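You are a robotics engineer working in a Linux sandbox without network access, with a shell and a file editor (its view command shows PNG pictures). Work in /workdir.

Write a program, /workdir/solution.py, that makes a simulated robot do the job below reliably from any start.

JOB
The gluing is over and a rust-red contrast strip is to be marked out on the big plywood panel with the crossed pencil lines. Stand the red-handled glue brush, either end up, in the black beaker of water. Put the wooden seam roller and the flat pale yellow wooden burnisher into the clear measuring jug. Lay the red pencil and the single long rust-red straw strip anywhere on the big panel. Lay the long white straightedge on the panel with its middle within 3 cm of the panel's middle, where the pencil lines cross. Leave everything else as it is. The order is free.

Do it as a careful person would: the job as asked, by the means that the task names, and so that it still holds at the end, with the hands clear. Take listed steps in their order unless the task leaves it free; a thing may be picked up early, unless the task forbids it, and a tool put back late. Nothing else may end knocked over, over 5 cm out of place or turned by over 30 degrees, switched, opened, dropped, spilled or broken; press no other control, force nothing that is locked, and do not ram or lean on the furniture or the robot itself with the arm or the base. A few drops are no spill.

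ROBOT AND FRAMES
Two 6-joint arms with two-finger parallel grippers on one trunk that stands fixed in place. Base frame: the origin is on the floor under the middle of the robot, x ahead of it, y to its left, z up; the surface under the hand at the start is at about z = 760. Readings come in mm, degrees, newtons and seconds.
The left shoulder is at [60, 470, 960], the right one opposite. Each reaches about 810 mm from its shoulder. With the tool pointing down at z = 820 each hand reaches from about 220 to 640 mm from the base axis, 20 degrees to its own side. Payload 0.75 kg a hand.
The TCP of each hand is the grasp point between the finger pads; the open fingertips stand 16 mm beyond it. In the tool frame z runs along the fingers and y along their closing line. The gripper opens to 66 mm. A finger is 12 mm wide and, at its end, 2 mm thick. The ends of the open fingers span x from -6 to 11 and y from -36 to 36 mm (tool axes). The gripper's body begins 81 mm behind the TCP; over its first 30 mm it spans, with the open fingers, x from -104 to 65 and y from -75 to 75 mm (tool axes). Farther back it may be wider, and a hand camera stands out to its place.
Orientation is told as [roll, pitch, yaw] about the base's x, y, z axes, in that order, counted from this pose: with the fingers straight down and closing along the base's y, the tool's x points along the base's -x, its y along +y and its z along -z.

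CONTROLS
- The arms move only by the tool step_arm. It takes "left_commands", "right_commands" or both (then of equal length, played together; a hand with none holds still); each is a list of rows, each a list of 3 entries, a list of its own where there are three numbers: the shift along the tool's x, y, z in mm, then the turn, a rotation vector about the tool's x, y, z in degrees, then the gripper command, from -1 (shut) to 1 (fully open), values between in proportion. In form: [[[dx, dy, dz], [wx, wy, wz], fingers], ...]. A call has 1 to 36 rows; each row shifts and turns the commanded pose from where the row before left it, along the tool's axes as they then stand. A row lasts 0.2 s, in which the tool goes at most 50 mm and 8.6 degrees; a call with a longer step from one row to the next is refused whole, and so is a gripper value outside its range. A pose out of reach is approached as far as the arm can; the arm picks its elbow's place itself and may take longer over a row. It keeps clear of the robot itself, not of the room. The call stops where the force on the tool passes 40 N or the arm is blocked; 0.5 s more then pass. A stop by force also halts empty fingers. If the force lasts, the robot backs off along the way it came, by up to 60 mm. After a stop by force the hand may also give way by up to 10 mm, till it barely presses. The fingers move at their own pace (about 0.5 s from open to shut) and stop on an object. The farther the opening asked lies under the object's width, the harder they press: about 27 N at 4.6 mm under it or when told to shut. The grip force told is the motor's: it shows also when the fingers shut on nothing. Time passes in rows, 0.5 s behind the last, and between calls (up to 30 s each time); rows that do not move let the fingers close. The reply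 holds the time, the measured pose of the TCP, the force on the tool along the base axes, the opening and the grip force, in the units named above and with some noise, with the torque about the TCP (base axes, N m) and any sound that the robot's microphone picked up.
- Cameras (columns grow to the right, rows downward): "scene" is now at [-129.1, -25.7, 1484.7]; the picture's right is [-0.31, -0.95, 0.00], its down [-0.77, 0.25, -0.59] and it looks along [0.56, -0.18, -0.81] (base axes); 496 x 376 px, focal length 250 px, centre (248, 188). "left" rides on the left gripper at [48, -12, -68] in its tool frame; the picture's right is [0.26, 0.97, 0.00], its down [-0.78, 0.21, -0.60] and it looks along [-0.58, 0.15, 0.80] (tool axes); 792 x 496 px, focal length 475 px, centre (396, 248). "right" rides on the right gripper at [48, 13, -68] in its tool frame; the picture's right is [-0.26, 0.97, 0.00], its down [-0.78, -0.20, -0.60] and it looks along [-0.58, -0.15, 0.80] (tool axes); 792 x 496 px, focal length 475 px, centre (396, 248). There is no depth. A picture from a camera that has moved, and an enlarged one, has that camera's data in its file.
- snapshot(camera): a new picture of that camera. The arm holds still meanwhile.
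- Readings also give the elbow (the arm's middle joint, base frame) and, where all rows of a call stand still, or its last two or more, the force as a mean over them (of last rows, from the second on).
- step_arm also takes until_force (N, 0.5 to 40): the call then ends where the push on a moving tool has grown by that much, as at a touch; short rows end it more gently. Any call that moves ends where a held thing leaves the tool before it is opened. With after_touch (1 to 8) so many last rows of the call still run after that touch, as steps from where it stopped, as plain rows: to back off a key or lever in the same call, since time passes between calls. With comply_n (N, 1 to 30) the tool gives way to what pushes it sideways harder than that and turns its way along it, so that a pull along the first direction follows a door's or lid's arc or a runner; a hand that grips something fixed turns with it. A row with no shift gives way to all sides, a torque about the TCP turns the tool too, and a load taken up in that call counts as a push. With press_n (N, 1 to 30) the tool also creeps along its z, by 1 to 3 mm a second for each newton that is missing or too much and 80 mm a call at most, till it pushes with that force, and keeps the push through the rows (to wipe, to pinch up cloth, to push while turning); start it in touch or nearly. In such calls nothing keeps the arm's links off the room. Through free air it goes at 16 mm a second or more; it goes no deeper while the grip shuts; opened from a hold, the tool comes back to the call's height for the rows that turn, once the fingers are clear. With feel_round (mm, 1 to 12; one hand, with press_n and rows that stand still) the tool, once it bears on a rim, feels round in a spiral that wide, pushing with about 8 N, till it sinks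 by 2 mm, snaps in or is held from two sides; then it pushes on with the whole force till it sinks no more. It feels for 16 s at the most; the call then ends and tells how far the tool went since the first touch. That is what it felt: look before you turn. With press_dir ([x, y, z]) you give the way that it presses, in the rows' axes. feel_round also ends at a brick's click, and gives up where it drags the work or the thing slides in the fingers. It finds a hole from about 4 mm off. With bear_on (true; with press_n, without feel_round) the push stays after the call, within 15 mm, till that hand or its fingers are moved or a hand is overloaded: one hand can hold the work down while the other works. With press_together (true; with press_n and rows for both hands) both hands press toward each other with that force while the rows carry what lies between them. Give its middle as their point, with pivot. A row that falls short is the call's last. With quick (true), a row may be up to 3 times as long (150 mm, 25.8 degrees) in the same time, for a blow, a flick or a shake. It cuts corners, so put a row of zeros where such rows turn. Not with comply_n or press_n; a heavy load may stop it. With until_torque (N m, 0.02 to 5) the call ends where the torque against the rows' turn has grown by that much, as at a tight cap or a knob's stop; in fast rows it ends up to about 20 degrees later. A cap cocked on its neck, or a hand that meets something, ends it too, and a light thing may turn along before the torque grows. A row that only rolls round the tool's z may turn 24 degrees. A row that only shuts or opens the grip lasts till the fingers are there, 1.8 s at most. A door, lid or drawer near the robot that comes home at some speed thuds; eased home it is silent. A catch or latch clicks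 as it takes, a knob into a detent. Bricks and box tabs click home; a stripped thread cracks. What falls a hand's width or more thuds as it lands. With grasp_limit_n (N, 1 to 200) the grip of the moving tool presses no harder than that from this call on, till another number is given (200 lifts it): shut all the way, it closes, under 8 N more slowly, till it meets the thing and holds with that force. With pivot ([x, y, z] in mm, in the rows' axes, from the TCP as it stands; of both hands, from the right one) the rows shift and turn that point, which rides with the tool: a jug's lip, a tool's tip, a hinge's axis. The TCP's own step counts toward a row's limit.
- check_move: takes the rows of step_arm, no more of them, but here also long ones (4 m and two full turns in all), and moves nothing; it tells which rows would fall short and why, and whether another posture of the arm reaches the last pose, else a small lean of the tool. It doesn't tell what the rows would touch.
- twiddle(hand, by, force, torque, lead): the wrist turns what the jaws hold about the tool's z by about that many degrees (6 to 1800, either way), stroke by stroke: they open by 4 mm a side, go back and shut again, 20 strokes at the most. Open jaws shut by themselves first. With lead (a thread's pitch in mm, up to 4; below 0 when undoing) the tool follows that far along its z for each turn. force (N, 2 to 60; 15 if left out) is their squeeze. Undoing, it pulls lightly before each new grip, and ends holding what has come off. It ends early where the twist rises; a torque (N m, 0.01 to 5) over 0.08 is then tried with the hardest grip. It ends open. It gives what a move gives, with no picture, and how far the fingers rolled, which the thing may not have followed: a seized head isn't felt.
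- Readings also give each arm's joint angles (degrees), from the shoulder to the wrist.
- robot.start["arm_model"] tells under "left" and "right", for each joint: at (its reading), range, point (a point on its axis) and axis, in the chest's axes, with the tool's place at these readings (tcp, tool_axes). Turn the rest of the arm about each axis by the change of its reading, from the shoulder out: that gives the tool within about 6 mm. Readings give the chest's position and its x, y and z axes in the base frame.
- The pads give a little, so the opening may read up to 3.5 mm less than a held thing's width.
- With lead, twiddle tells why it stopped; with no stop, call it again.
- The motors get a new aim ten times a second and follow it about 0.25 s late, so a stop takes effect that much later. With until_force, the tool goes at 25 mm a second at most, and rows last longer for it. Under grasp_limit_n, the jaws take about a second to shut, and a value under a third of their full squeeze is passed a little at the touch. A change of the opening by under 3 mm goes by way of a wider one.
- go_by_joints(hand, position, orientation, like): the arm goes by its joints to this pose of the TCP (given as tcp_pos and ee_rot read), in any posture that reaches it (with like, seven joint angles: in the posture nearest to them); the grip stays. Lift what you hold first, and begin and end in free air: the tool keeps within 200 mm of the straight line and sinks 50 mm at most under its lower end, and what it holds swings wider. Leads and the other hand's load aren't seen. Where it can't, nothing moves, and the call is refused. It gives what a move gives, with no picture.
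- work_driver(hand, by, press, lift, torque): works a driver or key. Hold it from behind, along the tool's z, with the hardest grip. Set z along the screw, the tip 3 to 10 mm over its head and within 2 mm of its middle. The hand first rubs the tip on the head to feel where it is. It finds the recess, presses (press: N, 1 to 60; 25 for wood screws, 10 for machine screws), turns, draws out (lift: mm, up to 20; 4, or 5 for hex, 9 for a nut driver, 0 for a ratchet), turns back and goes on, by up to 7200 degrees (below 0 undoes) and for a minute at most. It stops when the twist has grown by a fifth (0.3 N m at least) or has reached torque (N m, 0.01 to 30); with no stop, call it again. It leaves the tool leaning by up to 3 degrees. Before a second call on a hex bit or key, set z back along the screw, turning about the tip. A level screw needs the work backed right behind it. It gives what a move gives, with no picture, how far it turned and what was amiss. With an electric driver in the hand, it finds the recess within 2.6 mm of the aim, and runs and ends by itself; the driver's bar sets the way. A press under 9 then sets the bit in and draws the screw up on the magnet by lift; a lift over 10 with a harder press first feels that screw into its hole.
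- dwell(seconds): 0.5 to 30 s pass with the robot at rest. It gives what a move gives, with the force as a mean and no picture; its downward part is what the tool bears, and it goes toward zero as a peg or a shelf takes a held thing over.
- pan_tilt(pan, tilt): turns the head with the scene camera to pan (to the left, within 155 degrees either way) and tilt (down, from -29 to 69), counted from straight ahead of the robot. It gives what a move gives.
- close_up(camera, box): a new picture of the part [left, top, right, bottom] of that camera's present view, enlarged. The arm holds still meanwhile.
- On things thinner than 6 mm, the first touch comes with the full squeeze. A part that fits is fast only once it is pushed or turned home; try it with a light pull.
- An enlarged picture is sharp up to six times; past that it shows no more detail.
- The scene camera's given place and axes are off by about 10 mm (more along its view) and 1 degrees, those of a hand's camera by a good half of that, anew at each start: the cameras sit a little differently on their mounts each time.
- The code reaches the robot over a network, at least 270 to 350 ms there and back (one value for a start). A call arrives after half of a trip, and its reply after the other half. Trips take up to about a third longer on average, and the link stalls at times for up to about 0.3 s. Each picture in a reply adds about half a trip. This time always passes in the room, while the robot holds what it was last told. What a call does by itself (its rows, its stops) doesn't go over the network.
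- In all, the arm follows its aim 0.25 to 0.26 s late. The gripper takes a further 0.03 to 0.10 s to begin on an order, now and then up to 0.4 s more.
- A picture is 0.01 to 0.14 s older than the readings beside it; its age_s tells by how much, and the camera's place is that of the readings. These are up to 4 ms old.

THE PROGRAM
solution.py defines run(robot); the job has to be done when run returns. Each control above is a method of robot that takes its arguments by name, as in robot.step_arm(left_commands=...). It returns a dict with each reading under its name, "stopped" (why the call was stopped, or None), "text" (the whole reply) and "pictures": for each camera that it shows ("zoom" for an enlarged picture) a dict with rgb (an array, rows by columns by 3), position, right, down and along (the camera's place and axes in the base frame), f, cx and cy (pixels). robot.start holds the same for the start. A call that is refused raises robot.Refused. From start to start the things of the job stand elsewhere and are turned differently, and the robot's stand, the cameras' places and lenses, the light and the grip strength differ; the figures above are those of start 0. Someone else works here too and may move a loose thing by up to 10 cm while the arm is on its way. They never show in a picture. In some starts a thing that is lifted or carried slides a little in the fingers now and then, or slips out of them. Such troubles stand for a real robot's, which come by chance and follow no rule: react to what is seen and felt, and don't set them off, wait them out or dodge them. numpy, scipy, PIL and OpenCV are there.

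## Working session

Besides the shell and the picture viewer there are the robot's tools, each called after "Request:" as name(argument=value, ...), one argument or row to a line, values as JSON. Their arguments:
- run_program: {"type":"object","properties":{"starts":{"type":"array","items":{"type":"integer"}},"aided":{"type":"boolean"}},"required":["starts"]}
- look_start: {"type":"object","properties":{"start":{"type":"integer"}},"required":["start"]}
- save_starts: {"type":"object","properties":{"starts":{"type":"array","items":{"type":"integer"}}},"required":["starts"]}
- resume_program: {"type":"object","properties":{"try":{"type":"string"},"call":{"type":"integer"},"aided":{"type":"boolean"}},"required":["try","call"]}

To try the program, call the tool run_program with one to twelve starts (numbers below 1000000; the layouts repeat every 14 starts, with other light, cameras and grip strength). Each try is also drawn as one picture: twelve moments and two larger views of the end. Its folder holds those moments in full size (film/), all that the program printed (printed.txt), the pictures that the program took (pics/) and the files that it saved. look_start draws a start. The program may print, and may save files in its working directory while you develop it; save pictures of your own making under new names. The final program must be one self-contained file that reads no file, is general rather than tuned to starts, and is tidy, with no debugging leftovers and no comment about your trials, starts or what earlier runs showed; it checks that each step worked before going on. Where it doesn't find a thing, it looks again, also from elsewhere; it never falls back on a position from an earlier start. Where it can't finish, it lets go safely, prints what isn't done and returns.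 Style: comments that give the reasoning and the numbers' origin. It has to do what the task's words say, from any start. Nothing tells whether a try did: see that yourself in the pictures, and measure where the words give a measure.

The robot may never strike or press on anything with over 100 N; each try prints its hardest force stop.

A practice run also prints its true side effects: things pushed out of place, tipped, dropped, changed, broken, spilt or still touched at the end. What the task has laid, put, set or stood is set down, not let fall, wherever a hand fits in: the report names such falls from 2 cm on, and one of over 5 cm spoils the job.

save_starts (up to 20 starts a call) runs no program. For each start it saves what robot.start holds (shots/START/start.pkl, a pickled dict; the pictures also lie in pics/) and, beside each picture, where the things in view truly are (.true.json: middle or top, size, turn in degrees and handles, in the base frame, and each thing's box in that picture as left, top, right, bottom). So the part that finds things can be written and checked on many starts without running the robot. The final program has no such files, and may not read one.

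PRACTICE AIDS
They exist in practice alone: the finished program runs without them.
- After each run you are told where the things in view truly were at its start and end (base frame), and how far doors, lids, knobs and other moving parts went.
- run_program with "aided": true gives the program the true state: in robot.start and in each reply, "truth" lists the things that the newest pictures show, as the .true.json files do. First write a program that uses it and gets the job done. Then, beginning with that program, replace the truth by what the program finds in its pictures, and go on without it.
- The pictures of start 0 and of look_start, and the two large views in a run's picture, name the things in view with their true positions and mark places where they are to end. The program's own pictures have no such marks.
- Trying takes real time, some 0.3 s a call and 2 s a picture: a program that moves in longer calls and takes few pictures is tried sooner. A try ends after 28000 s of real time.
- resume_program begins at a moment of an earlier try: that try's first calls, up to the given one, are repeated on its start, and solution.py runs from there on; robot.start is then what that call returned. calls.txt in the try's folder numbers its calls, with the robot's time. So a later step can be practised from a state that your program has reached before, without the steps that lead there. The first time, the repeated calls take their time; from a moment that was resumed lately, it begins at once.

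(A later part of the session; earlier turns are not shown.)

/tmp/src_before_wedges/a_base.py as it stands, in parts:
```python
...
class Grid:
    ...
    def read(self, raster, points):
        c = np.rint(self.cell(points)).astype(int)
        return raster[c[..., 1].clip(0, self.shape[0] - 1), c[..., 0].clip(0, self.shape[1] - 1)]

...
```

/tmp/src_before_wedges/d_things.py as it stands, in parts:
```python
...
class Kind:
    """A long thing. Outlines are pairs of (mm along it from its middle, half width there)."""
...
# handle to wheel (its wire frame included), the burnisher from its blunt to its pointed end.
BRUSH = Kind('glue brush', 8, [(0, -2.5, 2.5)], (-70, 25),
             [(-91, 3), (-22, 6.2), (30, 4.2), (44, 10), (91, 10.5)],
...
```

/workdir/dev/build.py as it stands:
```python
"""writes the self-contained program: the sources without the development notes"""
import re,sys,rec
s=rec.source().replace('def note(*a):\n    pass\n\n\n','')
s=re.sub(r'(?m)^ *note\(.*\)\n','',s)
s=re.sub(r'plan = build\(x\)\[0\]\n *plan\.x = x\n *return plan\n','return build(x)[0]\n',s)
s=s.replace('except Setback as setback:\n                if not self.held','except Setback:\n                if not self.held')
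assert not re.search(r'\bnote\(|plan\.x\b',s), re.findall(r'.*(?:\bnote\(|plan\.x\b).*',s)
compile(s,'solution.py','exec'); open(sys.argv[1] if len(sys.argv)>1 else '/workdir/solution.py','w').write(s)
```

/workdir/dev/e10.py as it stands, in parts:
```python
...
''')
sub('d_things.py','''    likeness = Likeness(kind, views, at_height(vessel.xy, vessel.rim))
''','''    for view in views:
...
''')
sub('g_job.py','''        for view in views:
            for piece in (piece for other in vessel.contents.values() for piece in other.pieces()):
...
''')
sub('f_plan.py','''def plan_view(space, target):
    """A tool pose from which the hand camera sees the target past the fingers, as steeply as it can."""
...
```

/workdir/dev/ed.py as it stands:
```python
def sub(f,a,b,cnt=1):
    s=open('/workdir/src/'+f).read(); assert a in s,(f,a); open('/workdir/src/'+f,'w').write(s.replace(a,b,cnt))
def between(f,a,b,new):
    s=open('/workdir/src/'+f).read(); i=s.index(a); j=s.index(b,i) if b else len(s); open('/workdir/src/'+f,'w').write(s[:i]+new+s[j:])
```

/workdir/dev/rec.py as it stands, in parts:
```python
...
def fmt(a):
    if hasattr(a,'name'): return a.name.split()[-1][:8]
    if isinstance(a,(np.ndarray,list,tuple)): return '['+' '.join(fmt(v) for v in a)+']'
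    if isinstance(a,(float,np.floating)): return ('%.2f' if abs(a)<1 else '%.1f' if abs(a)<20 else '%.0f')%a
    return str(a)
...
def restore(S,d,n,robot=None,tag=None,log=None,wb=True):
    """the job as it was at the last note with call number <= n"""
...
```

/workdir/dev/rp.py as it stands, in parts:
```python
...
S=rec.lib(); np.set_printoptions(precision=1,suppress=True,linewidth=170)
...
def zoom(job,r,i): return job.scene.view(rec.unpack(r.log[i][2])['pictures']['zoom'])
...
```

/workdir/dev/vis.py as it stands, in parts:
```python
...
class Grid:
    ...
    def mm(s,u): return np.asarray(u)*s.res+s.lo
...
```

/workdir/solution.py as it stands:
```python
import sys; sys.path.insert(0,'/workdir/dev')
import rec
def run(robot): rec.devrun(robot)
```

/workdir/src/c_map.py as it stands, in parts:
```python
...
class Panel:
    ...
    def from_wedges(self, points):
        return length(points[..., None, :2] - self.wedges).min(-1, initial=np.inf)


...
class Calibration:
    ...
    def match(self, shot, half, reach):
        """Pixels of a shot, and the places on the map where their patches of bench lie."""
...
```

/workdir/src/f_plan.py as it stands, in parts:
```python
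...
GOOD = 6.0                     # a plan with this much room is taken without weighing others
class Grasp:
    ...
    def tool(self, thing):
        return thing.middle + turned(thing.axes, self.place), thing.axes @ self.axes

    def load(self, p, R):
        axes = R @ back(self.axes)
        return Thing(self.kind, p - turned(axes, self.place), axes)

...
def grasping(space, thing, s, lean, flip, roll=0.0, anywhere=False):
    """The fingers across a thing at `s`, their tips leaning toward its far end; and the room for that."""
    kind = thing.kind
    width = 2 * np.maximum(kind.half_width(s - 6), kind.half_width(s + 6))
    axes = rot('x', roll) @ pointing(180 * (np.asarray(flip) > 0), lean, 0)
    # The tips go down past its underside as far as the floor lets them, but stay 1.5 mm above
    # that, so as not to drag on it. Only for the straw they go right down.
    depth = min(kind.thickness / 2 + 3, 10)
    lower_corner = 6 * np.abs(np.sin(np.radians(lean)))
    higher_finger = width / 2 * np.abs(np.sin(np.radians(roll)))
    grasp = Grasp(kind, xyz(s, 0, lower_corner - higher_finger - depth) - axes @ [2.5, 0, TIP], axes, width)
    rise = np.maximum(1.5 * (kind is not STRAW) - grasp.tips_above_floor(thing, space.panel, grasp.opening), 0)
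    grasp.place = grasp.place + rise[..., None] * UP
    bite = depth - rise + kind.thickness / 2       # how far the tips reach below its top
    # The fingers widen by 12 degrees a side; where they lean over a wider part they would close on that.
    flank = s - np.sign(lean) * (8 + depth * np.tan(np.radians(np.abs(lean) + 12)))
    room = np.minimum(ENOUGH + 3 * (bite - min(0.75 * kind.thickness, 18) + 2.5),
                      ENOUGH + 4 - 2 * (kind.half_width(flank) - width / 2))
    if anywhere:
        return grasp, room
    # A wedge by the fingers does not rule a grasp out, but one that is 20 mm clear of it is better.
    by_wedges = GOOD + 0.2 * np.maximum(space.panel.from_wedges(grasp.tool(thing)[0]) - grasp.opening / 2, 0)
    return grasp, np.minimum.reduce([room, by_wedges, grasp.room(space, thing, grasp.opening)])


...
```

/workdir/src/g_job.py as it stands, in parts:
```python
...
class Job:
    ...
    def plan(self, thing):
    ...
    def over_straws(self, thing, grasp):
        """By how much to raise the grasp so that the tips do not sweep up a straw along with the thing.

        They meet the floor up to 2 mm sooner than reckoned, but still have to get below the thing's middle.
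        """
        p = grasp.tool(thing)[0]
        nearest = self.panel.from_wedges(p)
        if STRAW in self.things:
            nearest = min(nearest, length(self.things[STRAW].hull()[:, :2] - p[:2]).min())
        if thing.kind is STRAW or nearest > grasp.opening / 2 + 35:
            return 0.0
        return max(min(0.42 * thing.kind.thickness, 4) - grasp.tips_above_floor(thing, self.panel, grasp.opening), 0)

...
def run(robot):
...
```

View /workdir/view/a.png

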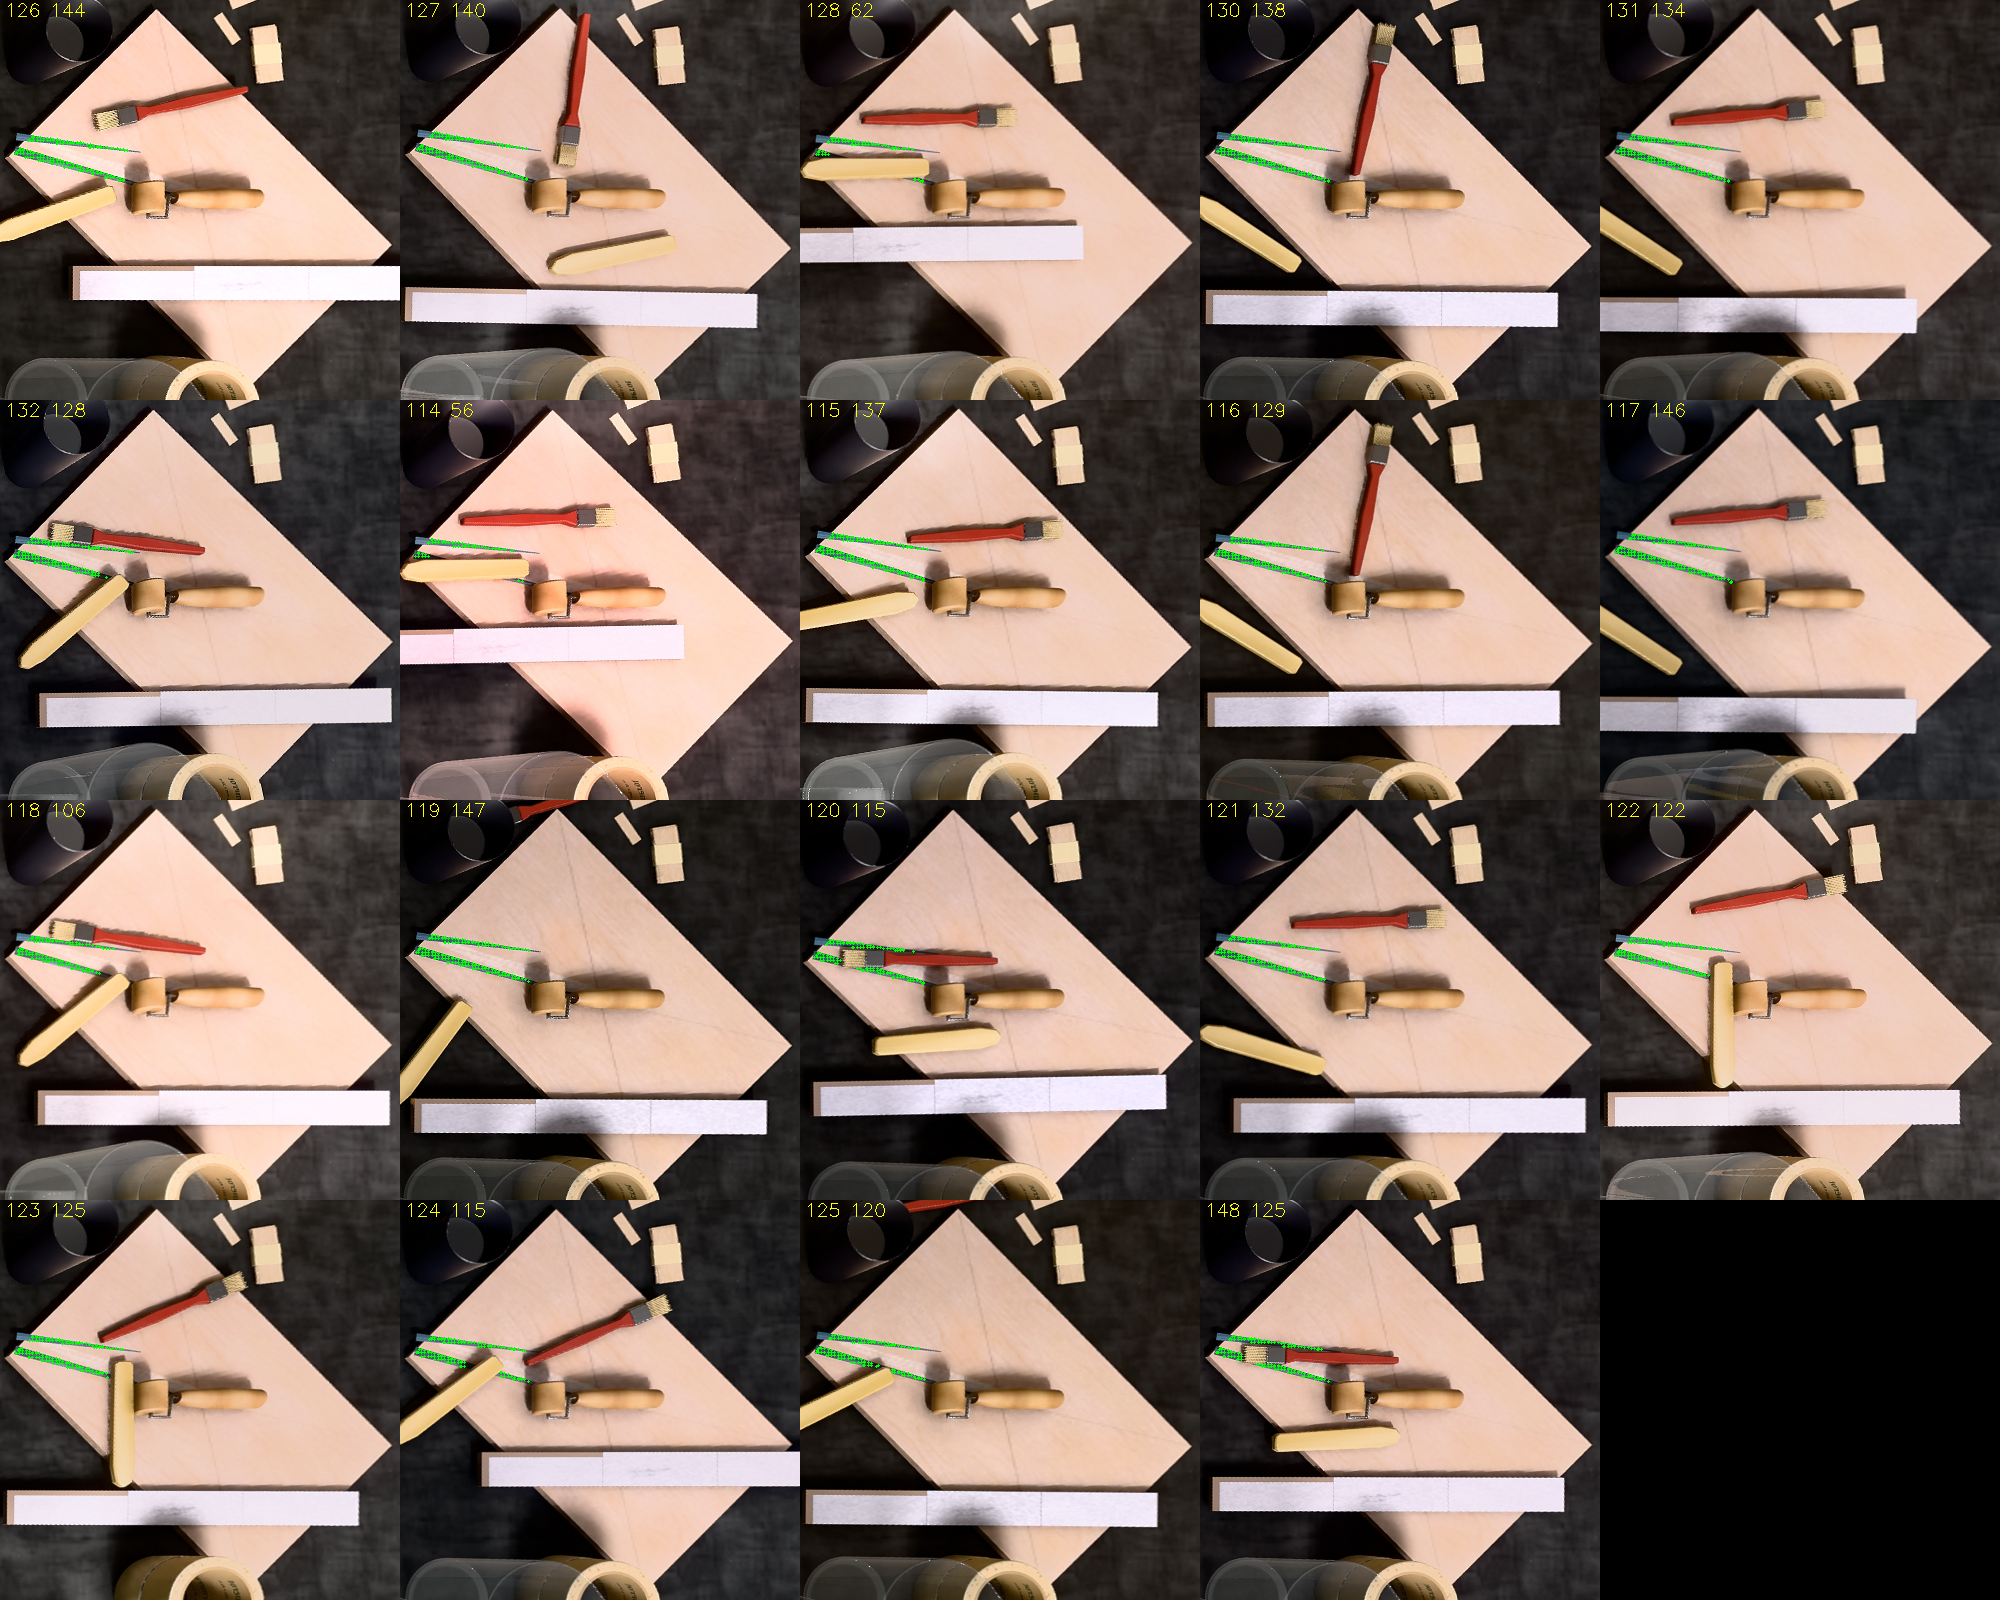

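```bash
cd /workdir/dev; python - <<'E'
from ed import *
sub('f_plan.py',"""    # A wedge by the fingers does not rule a grasp out, but one that is 20 mm clear of it is better.
    by_wedges = GOOD + 0.2 * np.maximum(""","""    # A wedge by the fingers rules no grasp out, but away from it is better: its tip runs on unseen for 30 mm.
    by_wedges = GOOD + 0.1 * np.maximum(""")
sub('g_job.py',"nearest > grasp.opening / 2 + 35","nearest > grasp.opening / 2 + 40")
E
python - <<'E'
import glob,re
for f in sorted(glob.glob('/workdir/runs/0[23]*/notes.txt')):
    L=open(f).read().splitlines()
    for i,l in enumerate(L):
        m=re.match(r'\d+ plan brush (\S+) \[(\S+) (\S+)',l)
        if m and float(m[2])<-48:
            rest=[]
            for k in L[i+1:]:
                w=k.split()
                if w[1] in('things','plan'): break
                if w[1] in('grip','slid','SETBACK','standing'): rest.append(' '.join(w[1:3] if w[1]!='SETBACK' else w[1:]))
            print(f.split('/')[3],m[1],m[2],m[3],'|',', '.join(rest))
E
cat > w3.py <<'E'
from rp import *
import sys
from multiprocessing import Pool
def one(run):
    d='/workdir/runs/'+run; log=rec.load(d); out=[]
    L=[l for l in open(d+'/notes.txt') if l.split()[1]=='plan']
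    seen=set()
    for l in L:
        n=int(l.split()[0]); name=l.split()[2]
        if name in seen: continue
        seen.add(name)
        job=rec.restore(S,d,n,tag='plan',log=log)
        class R: pass
        r=R(); r.log=log
        zs=[i for i in range(1,n+1) if all(log[i+j][0]=='close_up' for j in range(6))][-1]
        views=[zoom(job,r,i) for i in range(zs,zs+6)]
        job.panel=S.Panel(job.panel.middle,job.panel.angle,views)
        k=next(k for k in S.KINDS if rec.fmt(k)==name); t=job.things[k]
        pl=job.plan(t)
        out.append('%s %s\n      -> %.1f %s  wedge %.0f over %.1f'%(run[-3:],l.strip()[:90],pl.room,rec.fmt(pl.x),job.panel.from_wedges(pl.grasp.tool(t)[0]),job.over_straws(t,pl.grasp)))
    return '\n'.join(out)
with Pool(4) as p:
    for o in p.imap(one,sys.argv[1:]): print(o)
E
nproc; time python w3.py 034_start148 034_start134 031_start132 031_start128
```

```text
020_start78 10.0 -56 0.02 | grip 10.6, slid 3.5, slid 1.2, standing brush
020_start79 10.0 -49 0.04 | grip 11.0, SETBACK the glue brush slipped out, SETBACK stopped in row 1 (right hand): the held thing left the tool; the commanded pose is now the measured one
020_start82 10.0 -56 0.04 | grip 10.1, slid 5.3, SETBACK stopped in row 8 (right hand): the held thing left the tool; the commanded pose is now the measured one, SETBACK the glue brush slipped out
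022_start96 10.0 -57 0.05 | grip 10.0, slid 3.8, slid 3.9, standing brush
2
148 46 plan roller 8.2 [-11.8 -9.9 0.51 0.00 -33 -96 -172]
      -> 8.2 [-11.8 -9.9 0.51 0.00 -33 -96 -172]  wedge 87 over 0.0
148 122 plan burnishe 7.9 [-62 17.9 -0.45 0.11 23 71 -24 -25 -25 1.2]
      -> 7.9 [-62 17.9 -0.45 0.11 23 71 -24 -25 -25 1.2]  wedge 83 over 0.0
148 158 plan brush 10.0 [-21 -0.22 -0.97 0.30 8.1 86 41 5.2 -8.2 0.00]
      -> 8.8 [-70 -0.00 -0.74 0.77 12.6 87 -29 4.8 -5.9 0.00]  wedge 39 over 1.9
148 193 plan straight 11.2 [0.23 -36 0.94 -0.03 -0.03 0.09 -0.00]
      -> 11.2 [0.23 -36 0.94 -0.03 -0.03 0.09 -0.00]  wedge 122 over 0.0
148 216 plan straw 14.0 [-0.38 -0.10 0.28 0.00 -41 -56 6.4]
      -> 13.9 [0.04 -0.00 0.44 0.00 -41 -55 6.8]  wedge 291 over 0.0
148 247 plan pencil 12.8 [-0.08 0.10 -0.43 0.00 -46 -114 -15.4]
      -> 10.8 [0.03 0.10 -0.14 0.00 -40 -115 -13.7]  wedge 247 over 0.0
134 46 plan roller 9.1 [9.2 -3.4 -0.65 0.00 -38 -94 180]
      -> 9.1 [9.3 -4.8 0.83 0.00 -37 -93 180]  wedge 73 over 0.0
134 122 plan burnishe 9.8 [-62 25 -0.74 0.75 6.0 92 4.5 20 17.9 10.0]
      -> 10.1 [-62 23 -0.67 0.83 6.0 89 8.2 19.6 19.3 11.3]  wedge 84 over 0.0
134 156 plan brush 10.0 [-37 0.00 -0.86 0.40 17.2 73 25 -6.1 -9.2 0.00]
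      -> 8.8 [-70 0.00 -0.60 0.89 12.7 145 -23 5.3 -1.1 0.00]  wedge 39 over 1.9
134 191 plan straight 13.9 [0.16 40 -0.30 0.46 -0.09 0.16 0.05]
      -> 13.9 [0.16 40 -0.30 0.46 -0.09 0.16 0.05]  wedge 120 over 0.0
134 214 plan straw 14.0 [0.01 0.00 -0.56 0.00 -45 -54 4.8]
      -> 14.0 [-0.01 0.01 -0.46 0.00 -46 -54 5.0]  wedge 259 over 0.0
134 241 plan pencil 14.0 [0.01 0.01 -0.22 0.00 -43 -110 -14.5]
      -> 14.0 [0.02 0.01 -0.38 0.00 -43 -112 -12.8]  wedge 208 over 0.0
132 45 plan roller 10.3 [0.12 -0.09 0.83 0.00 5.0 4.8 145]
      -> 10.3 [-0.00 0.00 -0.44 0.00 3.7 4.5 146]  wedge 87 over 0.0
132 106 plan burnishe 9.0 [-0.05 0.04 -0.52 0.00 -30 44 -127]
      -> 9.0 [1.5 -0.65 -0.30 0.00 -21 45 -127]  wedge 68 over 0.0
132 181 plan brush 10.1 [-16.5 -0.04 0.20 0.23 16.2 72 31 -4.0 -7.6 0.00]
      -> 10.0 [-56 0.03 0.05 0.52 14.3 109 -22 1.6 -8.5 0.00]  wedge 52 over 0.0
132 215 plan straight 9.8 [3.0 -15.7 0.75 -3.7 0.75 1.4 0.02]
      -> 9.8 [3.0 -15.7 0.75 -3.7 0.75 1.4 0.02]  wedge 140 over 0.0
132 258 plan pencil 14.0 [0.01 -9.5 0.28 0.00 6.1 66 16.7]
      -> 14.0 [0.01 -9.5 0.28 0.00 6.1 66 16.7]  wedge 257 over 1.6
132 281 plan straw 13.4 [1.4 0.04 0.17 0.00 -45 -48 4.5]
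      -> 13.6 [-0.02 -0.01 0.29 0.00 -45 -48 5.6]  wedge 262 over 0.0
128 45 plan roller 7.0 [0.05 -7.2 0.40 0.00 -57 -7.4 169]
      -> 7.0 [0.05 -7.2 0.40 0.00 -57 -7.4 169]  wedge 83 over 0.0
128 134 plan burnishe 7.9 [-1.2 8.4 0.20 0.00 9.6 -52 -179]
      -> 7.2 [1.1 0.15 -0.94 0.00 -75 -48 168]  wedge 30 over 2.3
128 204 plan brush 10.1 [-16.3 0.10 -0.59 0.41 8.5 90 13.2 5.2 -8.1 0.00]
      -> 9.1 [-8.6 2.6 -0.50 0.31 9.4 76 31 3.4 -10.5 0.00]  wedge 43 over 1.9
128 238 plan straight 14.0 [-0.16 -15.9 -0.34 -0.01 -0.44 0.44 0.42]
      -> 11.5 [0.21 -15.9 -0.00 0.29 -0.89 0.46 0.03]  wedge 81 over 0.0
128 261 plan straw -2.0 [-25 0.02 0.94 0.00 -32 -24 -101]
      -> -2.0 [-25 0.00 0.99 0.00 -32 -22 -102]  wedge 269 over 0.0
128 261 plan pencil 14.0 [0.07 -0.04 0.29 0.00 -45 -108 1.3]
      -> 11.1 [-0.79 2.5 0.15 0.00 -34 -115 8.9]  wedge 248 over 1.6
real	2m19.262s
user	4m23.931s
sys	0m5.582s
```

```bash
cd /workdir; grep -c "slipped out" runs/0[23]*/notes.txt | grep -v ':0' | tr '\n' ' '; echo; grep -h "slipped out" runs/0[23]*/notes.txt runs/029*/printed.txt runs/030*/printed.txt runs/033*/printed.txt | sed 's/.*the \(.*\) slipped.*/\1/' | sort | uniq -c; grep -n "slid\|slipped\| plan " runs/020_start79/notes.txt | cut -c1-110; echo; grep -n "slid\|slipped\| plan " runs/020_start82/notes.txt | cut -c1-110
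```

```text
runs/020_start79/notes.txt:1 runs/020_start82/notes.txt:1 runs/022_start84/notes.txt:1 runs/022_start96/notes.txt:1 runs/027_start207/notes.txt:3 runs/027_start235/notes.txt:1 runs/028_start219/notes.txt:1 runs/031_start132/notes.txt:1 
      7 burnisher
      4 glue brush
      2 pencil
      3 seam roller
      3 straightedge
6:40 plan roller 9.1 [7.6 -3.9 0.59 0.00 -51 3.7 -91]
14:51 slid 1.3 19.5
17:55 slid 1.1 19.5
26:67 plan roller 10.0 [-56 24 -0.28 0.56 17.3 92 -18.6 -13.3 -11.5 3.5]
34:78 slid 2.1 22
38:84 slid 1.8 22
48:102 plan burnishe 8.4 [50 30 0.14 -0.44 7.4 77 16.7 3.2 23 12.9]
56:113 slid 1.2 25
60:118 slid 2.3 25
70:136 plan brush 10.0 [-49 0.04 -0.21 0.51 23 -153 79 -11.3 -2.1 0.00]
77:145 SETBACK the glue brush slipped out
84:154 plan brush 10.0 [-21 -0.02 -0.52 0.27 21 68 1.1 -7.2 -1.8 0.00]
92:165 slid 1.3 13.6
96:170 slid 4.2 13.6
105:188 plan straight 5.8 [60 -19.7 -0.09 -5.3 0.25 -0.68 4.1]
106:188 plan pencil 14.0 [0.02 -0.00 -0.49 0.00 -49 -109 4.2]
121:211 plan straight 5.9 [58 -22 -0.35 -5.3 -0.01 -0.08 6.4]
122:211 plan straw 14.0 [-0.16 0.03 0.04 0.00 -51 -50 3.5]
142:238 plan straight 5.8 [56 -25 0.65 -5.3 0.13 -1.0 -0.15]

6:39 plan roller 9.0 [0.06 -6.4 -0.70 0.00 -69 -125 -21]
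14:50 slid 0.56 21
17:54 slid 3.0 21
25:66 plan roller 9.1 [-61 17.7 -0.63 0.82 21 68 8.6 -19.3 6.1 4.4]
33:77 slid 5.0 21
37:83 slid 7.8 21
38:83 SETBACK the seam roller slid in the fingers
40:86 slid 0.41 21
45:93 slid 0.09 21
55:112 plan burnishe 6.3 [-62 33 -0.16 0.29 7.2 129 -80 -36 0.66 6.8]
63:123 slid 4.2 21
67:128 slid 0.03 21
77:147 plan brush 10.0 [-56 0.04 -0.79 0.59 10.6 65 8.8 1.9 -10.0 0.00]
85:158 slid 5.3 10.1
88:160 SETBACK the glue brush slipped out
93:168 plan brush 10.0 [-23 -0.03 -0.03 0.44 18.0 93 -2.0 -4.1 -4.1 0.00]
101:179 slid 1.8 13.2
105:184 slid 1.7 13.2
114:202 plan straight 10.0 [-8.8 40 0.84 3.4 0.49 -0.09 0.06]
128:225 plan pencil 14.0 [-0.01 -0.02 -0.76 0.00 -51 -108 -3.9]
143:248 plan straw 14.0 [-3.3 -0.01 0.19 0.00 -55 -55 -179]
```

```bash
cd /workdir; sed -n 70,84p runs/020_start79/notes.txt | cut -c1-150; echo; sed -n 77,93p runs/020_start82/notes.txt | cut -c1-150; echo; grep -A16 "plan brush" runs/020_start78/notes.txt | grep "held\|slid\|grip"; grep -A16 "plan brush" runs/022_start96/notes.txt | grep "held\|slid\|grip"; cd dev; python - <<'E'
import rec
for run,a,b in (('020_start79',140,147),('020_start82',152,162)):
    L=rec.load('/workdir/runs/'+run)
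    for i in range(a,b):
        r=L[i][2]; print(run,i,L[i][0],len(L[i][1].get('right_commands',[])),r.get('time'),r.get('right_tcp_pos'),r.get('right_opening'),r.get('right_finger_force'),r.get('stopped'), [l for l in r['text'].splitlines() if 'sound' in l.lower()])
E
```

```text
136 plan brush 10.0 [-49 0.04 -0.21 0.51 23 -153 79 -11.3 -2.1 0.00]
139 hover [3.2 1.2 0.27]
140 seen brush 0.98 0.20 0.04 -0.51
141 miss 14 [-1.6 -0.28 -0.67]
142 miss 6 [-1.9 0.64 -1.8]
143 miss 0 [-0.20 -0.00 0.76]
144 grip 11.0 10.4
145 SETBACK the glue brush slipped out
146 stop stopped in row 1 (right hand): the held thing left the tool; the commanded pose is now the measured one [30 31 89 -0.85 59 33]
146 SETBACK stopped in row 1 (right hand): the held thing left the tool; the commanded pose is now the measured one
154 things [[brush 0.78] [pencil 0.76] [straight 0.73] [straw 0.71]]
154 vessel jug [382 78] 0.37
154 vessel beaker [355 -332] 0.38
154 direct brush 10.0 [-21 -0.02 -0.52 0.27 21 68 1.1 -7.2 -1.8 0.00]
154 plan brush 10.0 [-21 -0.02 -0.52 0.27 21 68 1.1 -7.2 -1.8 0.00]

147 plan brush 10.0 [-56 0.04 -0.79 0.59 10.6 65 8.8 1.9 -10.0 0.00]
150 hover [2.0 0.92 0.67]
151 seen brush 0.92 -1.9 0.43 0.09
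152 miss 14 [0.50 -1.2 -0.12]
153 miss 6 [-2.0 -1.1 -1.1]
154 miss 0 [-0.09 0.12 -0.29]
155 grip 10.1 9.8
158 held [0.73 0.06 0.40 -2.0] [0.41 0.37]
158 slid 5.3 10.1
159 stop stopped in row 8 (right hand): the held thing left the tool; the commanded pose is now the measured one [24 23 88 16.7 71 56]
159 SETBACK stopped in row 8 (right hand): the held thing left the tool; the commanded pose is now the measured one
160 SETBACK the glue brush slipped out
168 things [[straight 0.84] [pencil 0.84] [brush 0.82] [straw 0.82]]
168 vessel jug [359 101] 0.42
168 vessel beaker [338 -309] 0.39
168 direct brush 10.0 [-23 -0.03 -0.03 0.44 18.0 93 -2.0 -4.1 -4.1 0.00]
168 plan brush 10.0 [-23 -0.03 -0.03 0.44 18.0 93 -2.0 -4.1 -4.1 0.00]

154 grip 10.6 9.8
157 held [-1.0 0.78 0.52 -0.97] [0.50 0.43]
157 slid 3.5 10.6
163 held [0.34 -0.57 -0.64 -0.61] [0.37 0.35]
163 slid 1.2 10.6
199 grip 10.0 9.7
202 held [3.6 -1.0 0.27 -0.07] [0.39 0.35]
202 slid 3.8 10.0
207 held [3.8 0.27 0.32 0.32] [0.40 0.37]
207 slid 3.9 10.0
020_start79 140 snapshot 0 None None None None None []
020_start79 141 step_arm 4 320.2 [463.5, -239.8, 798.4] 22.6 0.0 None []
020_start79 142 step_arm 3 321.6 [463.2, -238.9, 789.2] 22.6 0.1 None []
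020_start79 143 step_arm 3 323.1 [464.9, -239.5, 785.8] 22.6 0.0 None []
020_start79 144 step_arm 2 324.6 [466.8, -239.3, 785.6] 11.0 33.1 None []
020_start79 145 step_arm 6 326.6 [466.2, -239.7, 831.8] 0.1 26.0 None []
020_start79 146 step_arm 15 327.7 [467.4, -240.4, 835.0] 0.1 26.2 stopped in row 1 (right hand): the held thing left the tool; the commanded pose is now the measured one []
020_start82 152 step_arm 4 355.6 [492.5, -204.8, 800.6] 21.9 0.1 None []
020_start82 153 step_arm 3 357.0 [490.0, -204.7, 791.5] 21.9 0.1 None []
020_start82 154 step_arm 3 358.5 [491.8, -203.4, 786.4] 21.9 0.0 None []
020_start82 155 step_arm 2 359.9 [492.8, -202.4, 786.1] 10.1 30.0 None []
020_start82 156 step_arm 6 362.0 [493.5, -202.4, 831.8] 10.1 29.8 None []
020_start82 157 snapshot 0 None None None None None []
020_start82 158 close_up 0 None None None None None []
020_start82 159 step_arm 22 366.1 [450.3, -238.7, 912.2] 0.0 22.3 stopped in row 8 (right hand): the held thing left the tool; the commanded pose is now the measured one []
020_start82 160 dwell 0 367.4 [451.3, -238.8, 911.9] 0.0 22.0 None []
020_start82 161 go_by_joints 0 368.4 [451.4, -238.7, 910.1] 0.0 22.2 None []
```

```bash
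cd /workdir/dev; python - <<'E'
from ed import *
sub('d_things.py',"BRUSH = Kind('glue brush', 8, [(0, -2.5, 2.5)], (-70, 25),","BRUSH = Kind('glue brush', 8, [(0, -2.5, 2.5)], (-55, 25),")
E
python build.py; cd ..; awk 'length>120' solution.py; grep -n "note(\|plan\.x" solution.py; python -m pyflakes solution.py 2>&1 | head; wc -l solution.py; cp solution.py dev/final_v3.py; diff dev/final_v2.py solution.py
```

```text
python3.13: No module named pyflakes
1940 solution.py
486a487,494
>     def creep(self, p, R, step, arrived):
>         """The last few mm down to a pose in small steps, until `arrived` accepts the height that is left."""
>         z = self.pose[0][2]
>         for count in range(1, 10):
>             self.follow([self.joints(at_height(p[:2], z - step * count), R)])
>             if arrived(self.pose[0][2] - p[2]):
>                 break
> 
569c577
<         return Panel(x[:2], x[2])
---
>         return Panel(x[:2], x[2], views)
573c581
<     def __init__(self, middle, angle):
---
>     def __init__(self, middle, angle, views):
574a583,586
>         # The blue straw wedges of the marquetry; one that is not glued down is easily taken along.
>         grid = Grid(middle - 240, middle + 240, 1)
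>         r, _, b = grid.drape(views, PANEL)[0].transpose(2, 0, 1)
>         self.wedges = thin_out(grid.xy[(b > 1.05 * r + 6) & (r < 150) & (self.inset(grid.xy) > 3)], 4)
583a596,598
>     def from_wedges(self, points):
>         return length(points[..., None, :2] - self.wedges).min(-1, initial=np.inf)
> 
766c781
< BRUSH = Kind('glue brush', 8, [(0, -2.5, 2.5)], (-70, 25),
---
> BRUSH = Kind('glue brush', 8, [(0, -2.5, 2.5)], (-55, 25),
1348c1363
<     # that, so as to leave any straw there alone. Only for the straw itself they go right down.
---
>     # that, so as not to drag on it. Only for the straw they go right down.
1360c1375,1379
<     return grasp, room if anywhere else np.minimum(room, grasp.room(space, thing, grasp.opening))
---
>     if anywhere:
>         return grasp, room
>     # A wedge by the fingers rules no grasp out, but away from it is better: its tip runs on unseen for 30 mm.
>     by_wedges = GOOD + 0.1 * np.maximum(space.panel.from_wedges(grasp.tool(thing)[0]) - grasp.opening / 2, 0)
>     return grasp, np.minimum.reduce([room, by_wedges, grasp.room(space, thing, grasp.opening)])
1727,1731c1746,1748
<         before, z = arm.push, arm.pose[0][2]
<         for step in range(1, 10):      # 1.5 mm more press the tips on by about 3.5 N
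<             arm.follow([arm.joints(at_height(p[:2], z - 1.5 * step), R)])
<             if arm.push > before + 3 and arm.pose[0][2] < p[2] + 4:
<                 break
---
>         before = arm.push
>         # Each step more presses the tips on by about 3.5 N.
>         arm.creep(p, R, 1.5, lambda height: height < 4 and arm.push > before + 3)
1753a1771,1783
>     def over_straws(self, thing, grasp):
>         """By how much to raise the grasp so that the tips do not sweep up a straw along with the thing.
> 
>         They meet the floor up to 2 mm sooner than reckoned, but still have to get below the thing's middle.
>         """
>         p = grasp.tool(thing)[0]
>         nearest = self.panel.from_wedges(p)
>         if STRAW in self.things:
>             nearest = min(nearest, length(self.things[STRAW].hull()[:, :2] - p[:2]).min())
>         if thing.kind is STRAW or nearest > grasp.opening / 2 + 40:
>             return 0.0
>         return max(min(0.42 * thing.kind.thickness, 4) - grasp.tips_above_floor(thing, self.panel, grasp.opening), 0)
> 
1760,1763c1790,1791
<         p = p + self.correction(thing, grasp)
<         if kind is PENCIL and self.on_straw(kind):
<             # The tips meet the bench about 1.5 mm sooner than reckoned, and would take the straw too.
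<             p = p + 1.5 * UP
---
>         raised = self.over_straws(thing, grasp)
>         p = p + self.correction(thing, grasp) + raised * UP
1768c1796,1799
<             arm.slide(p, R, free=False)
---
>             if raised:             # friction can make a single move overshoot by 2 mm
>                 arm.creep(p, R, 1.0, lambda height: height < 1)
>             else:
>                 arm.slide(p, R, free=False)
```

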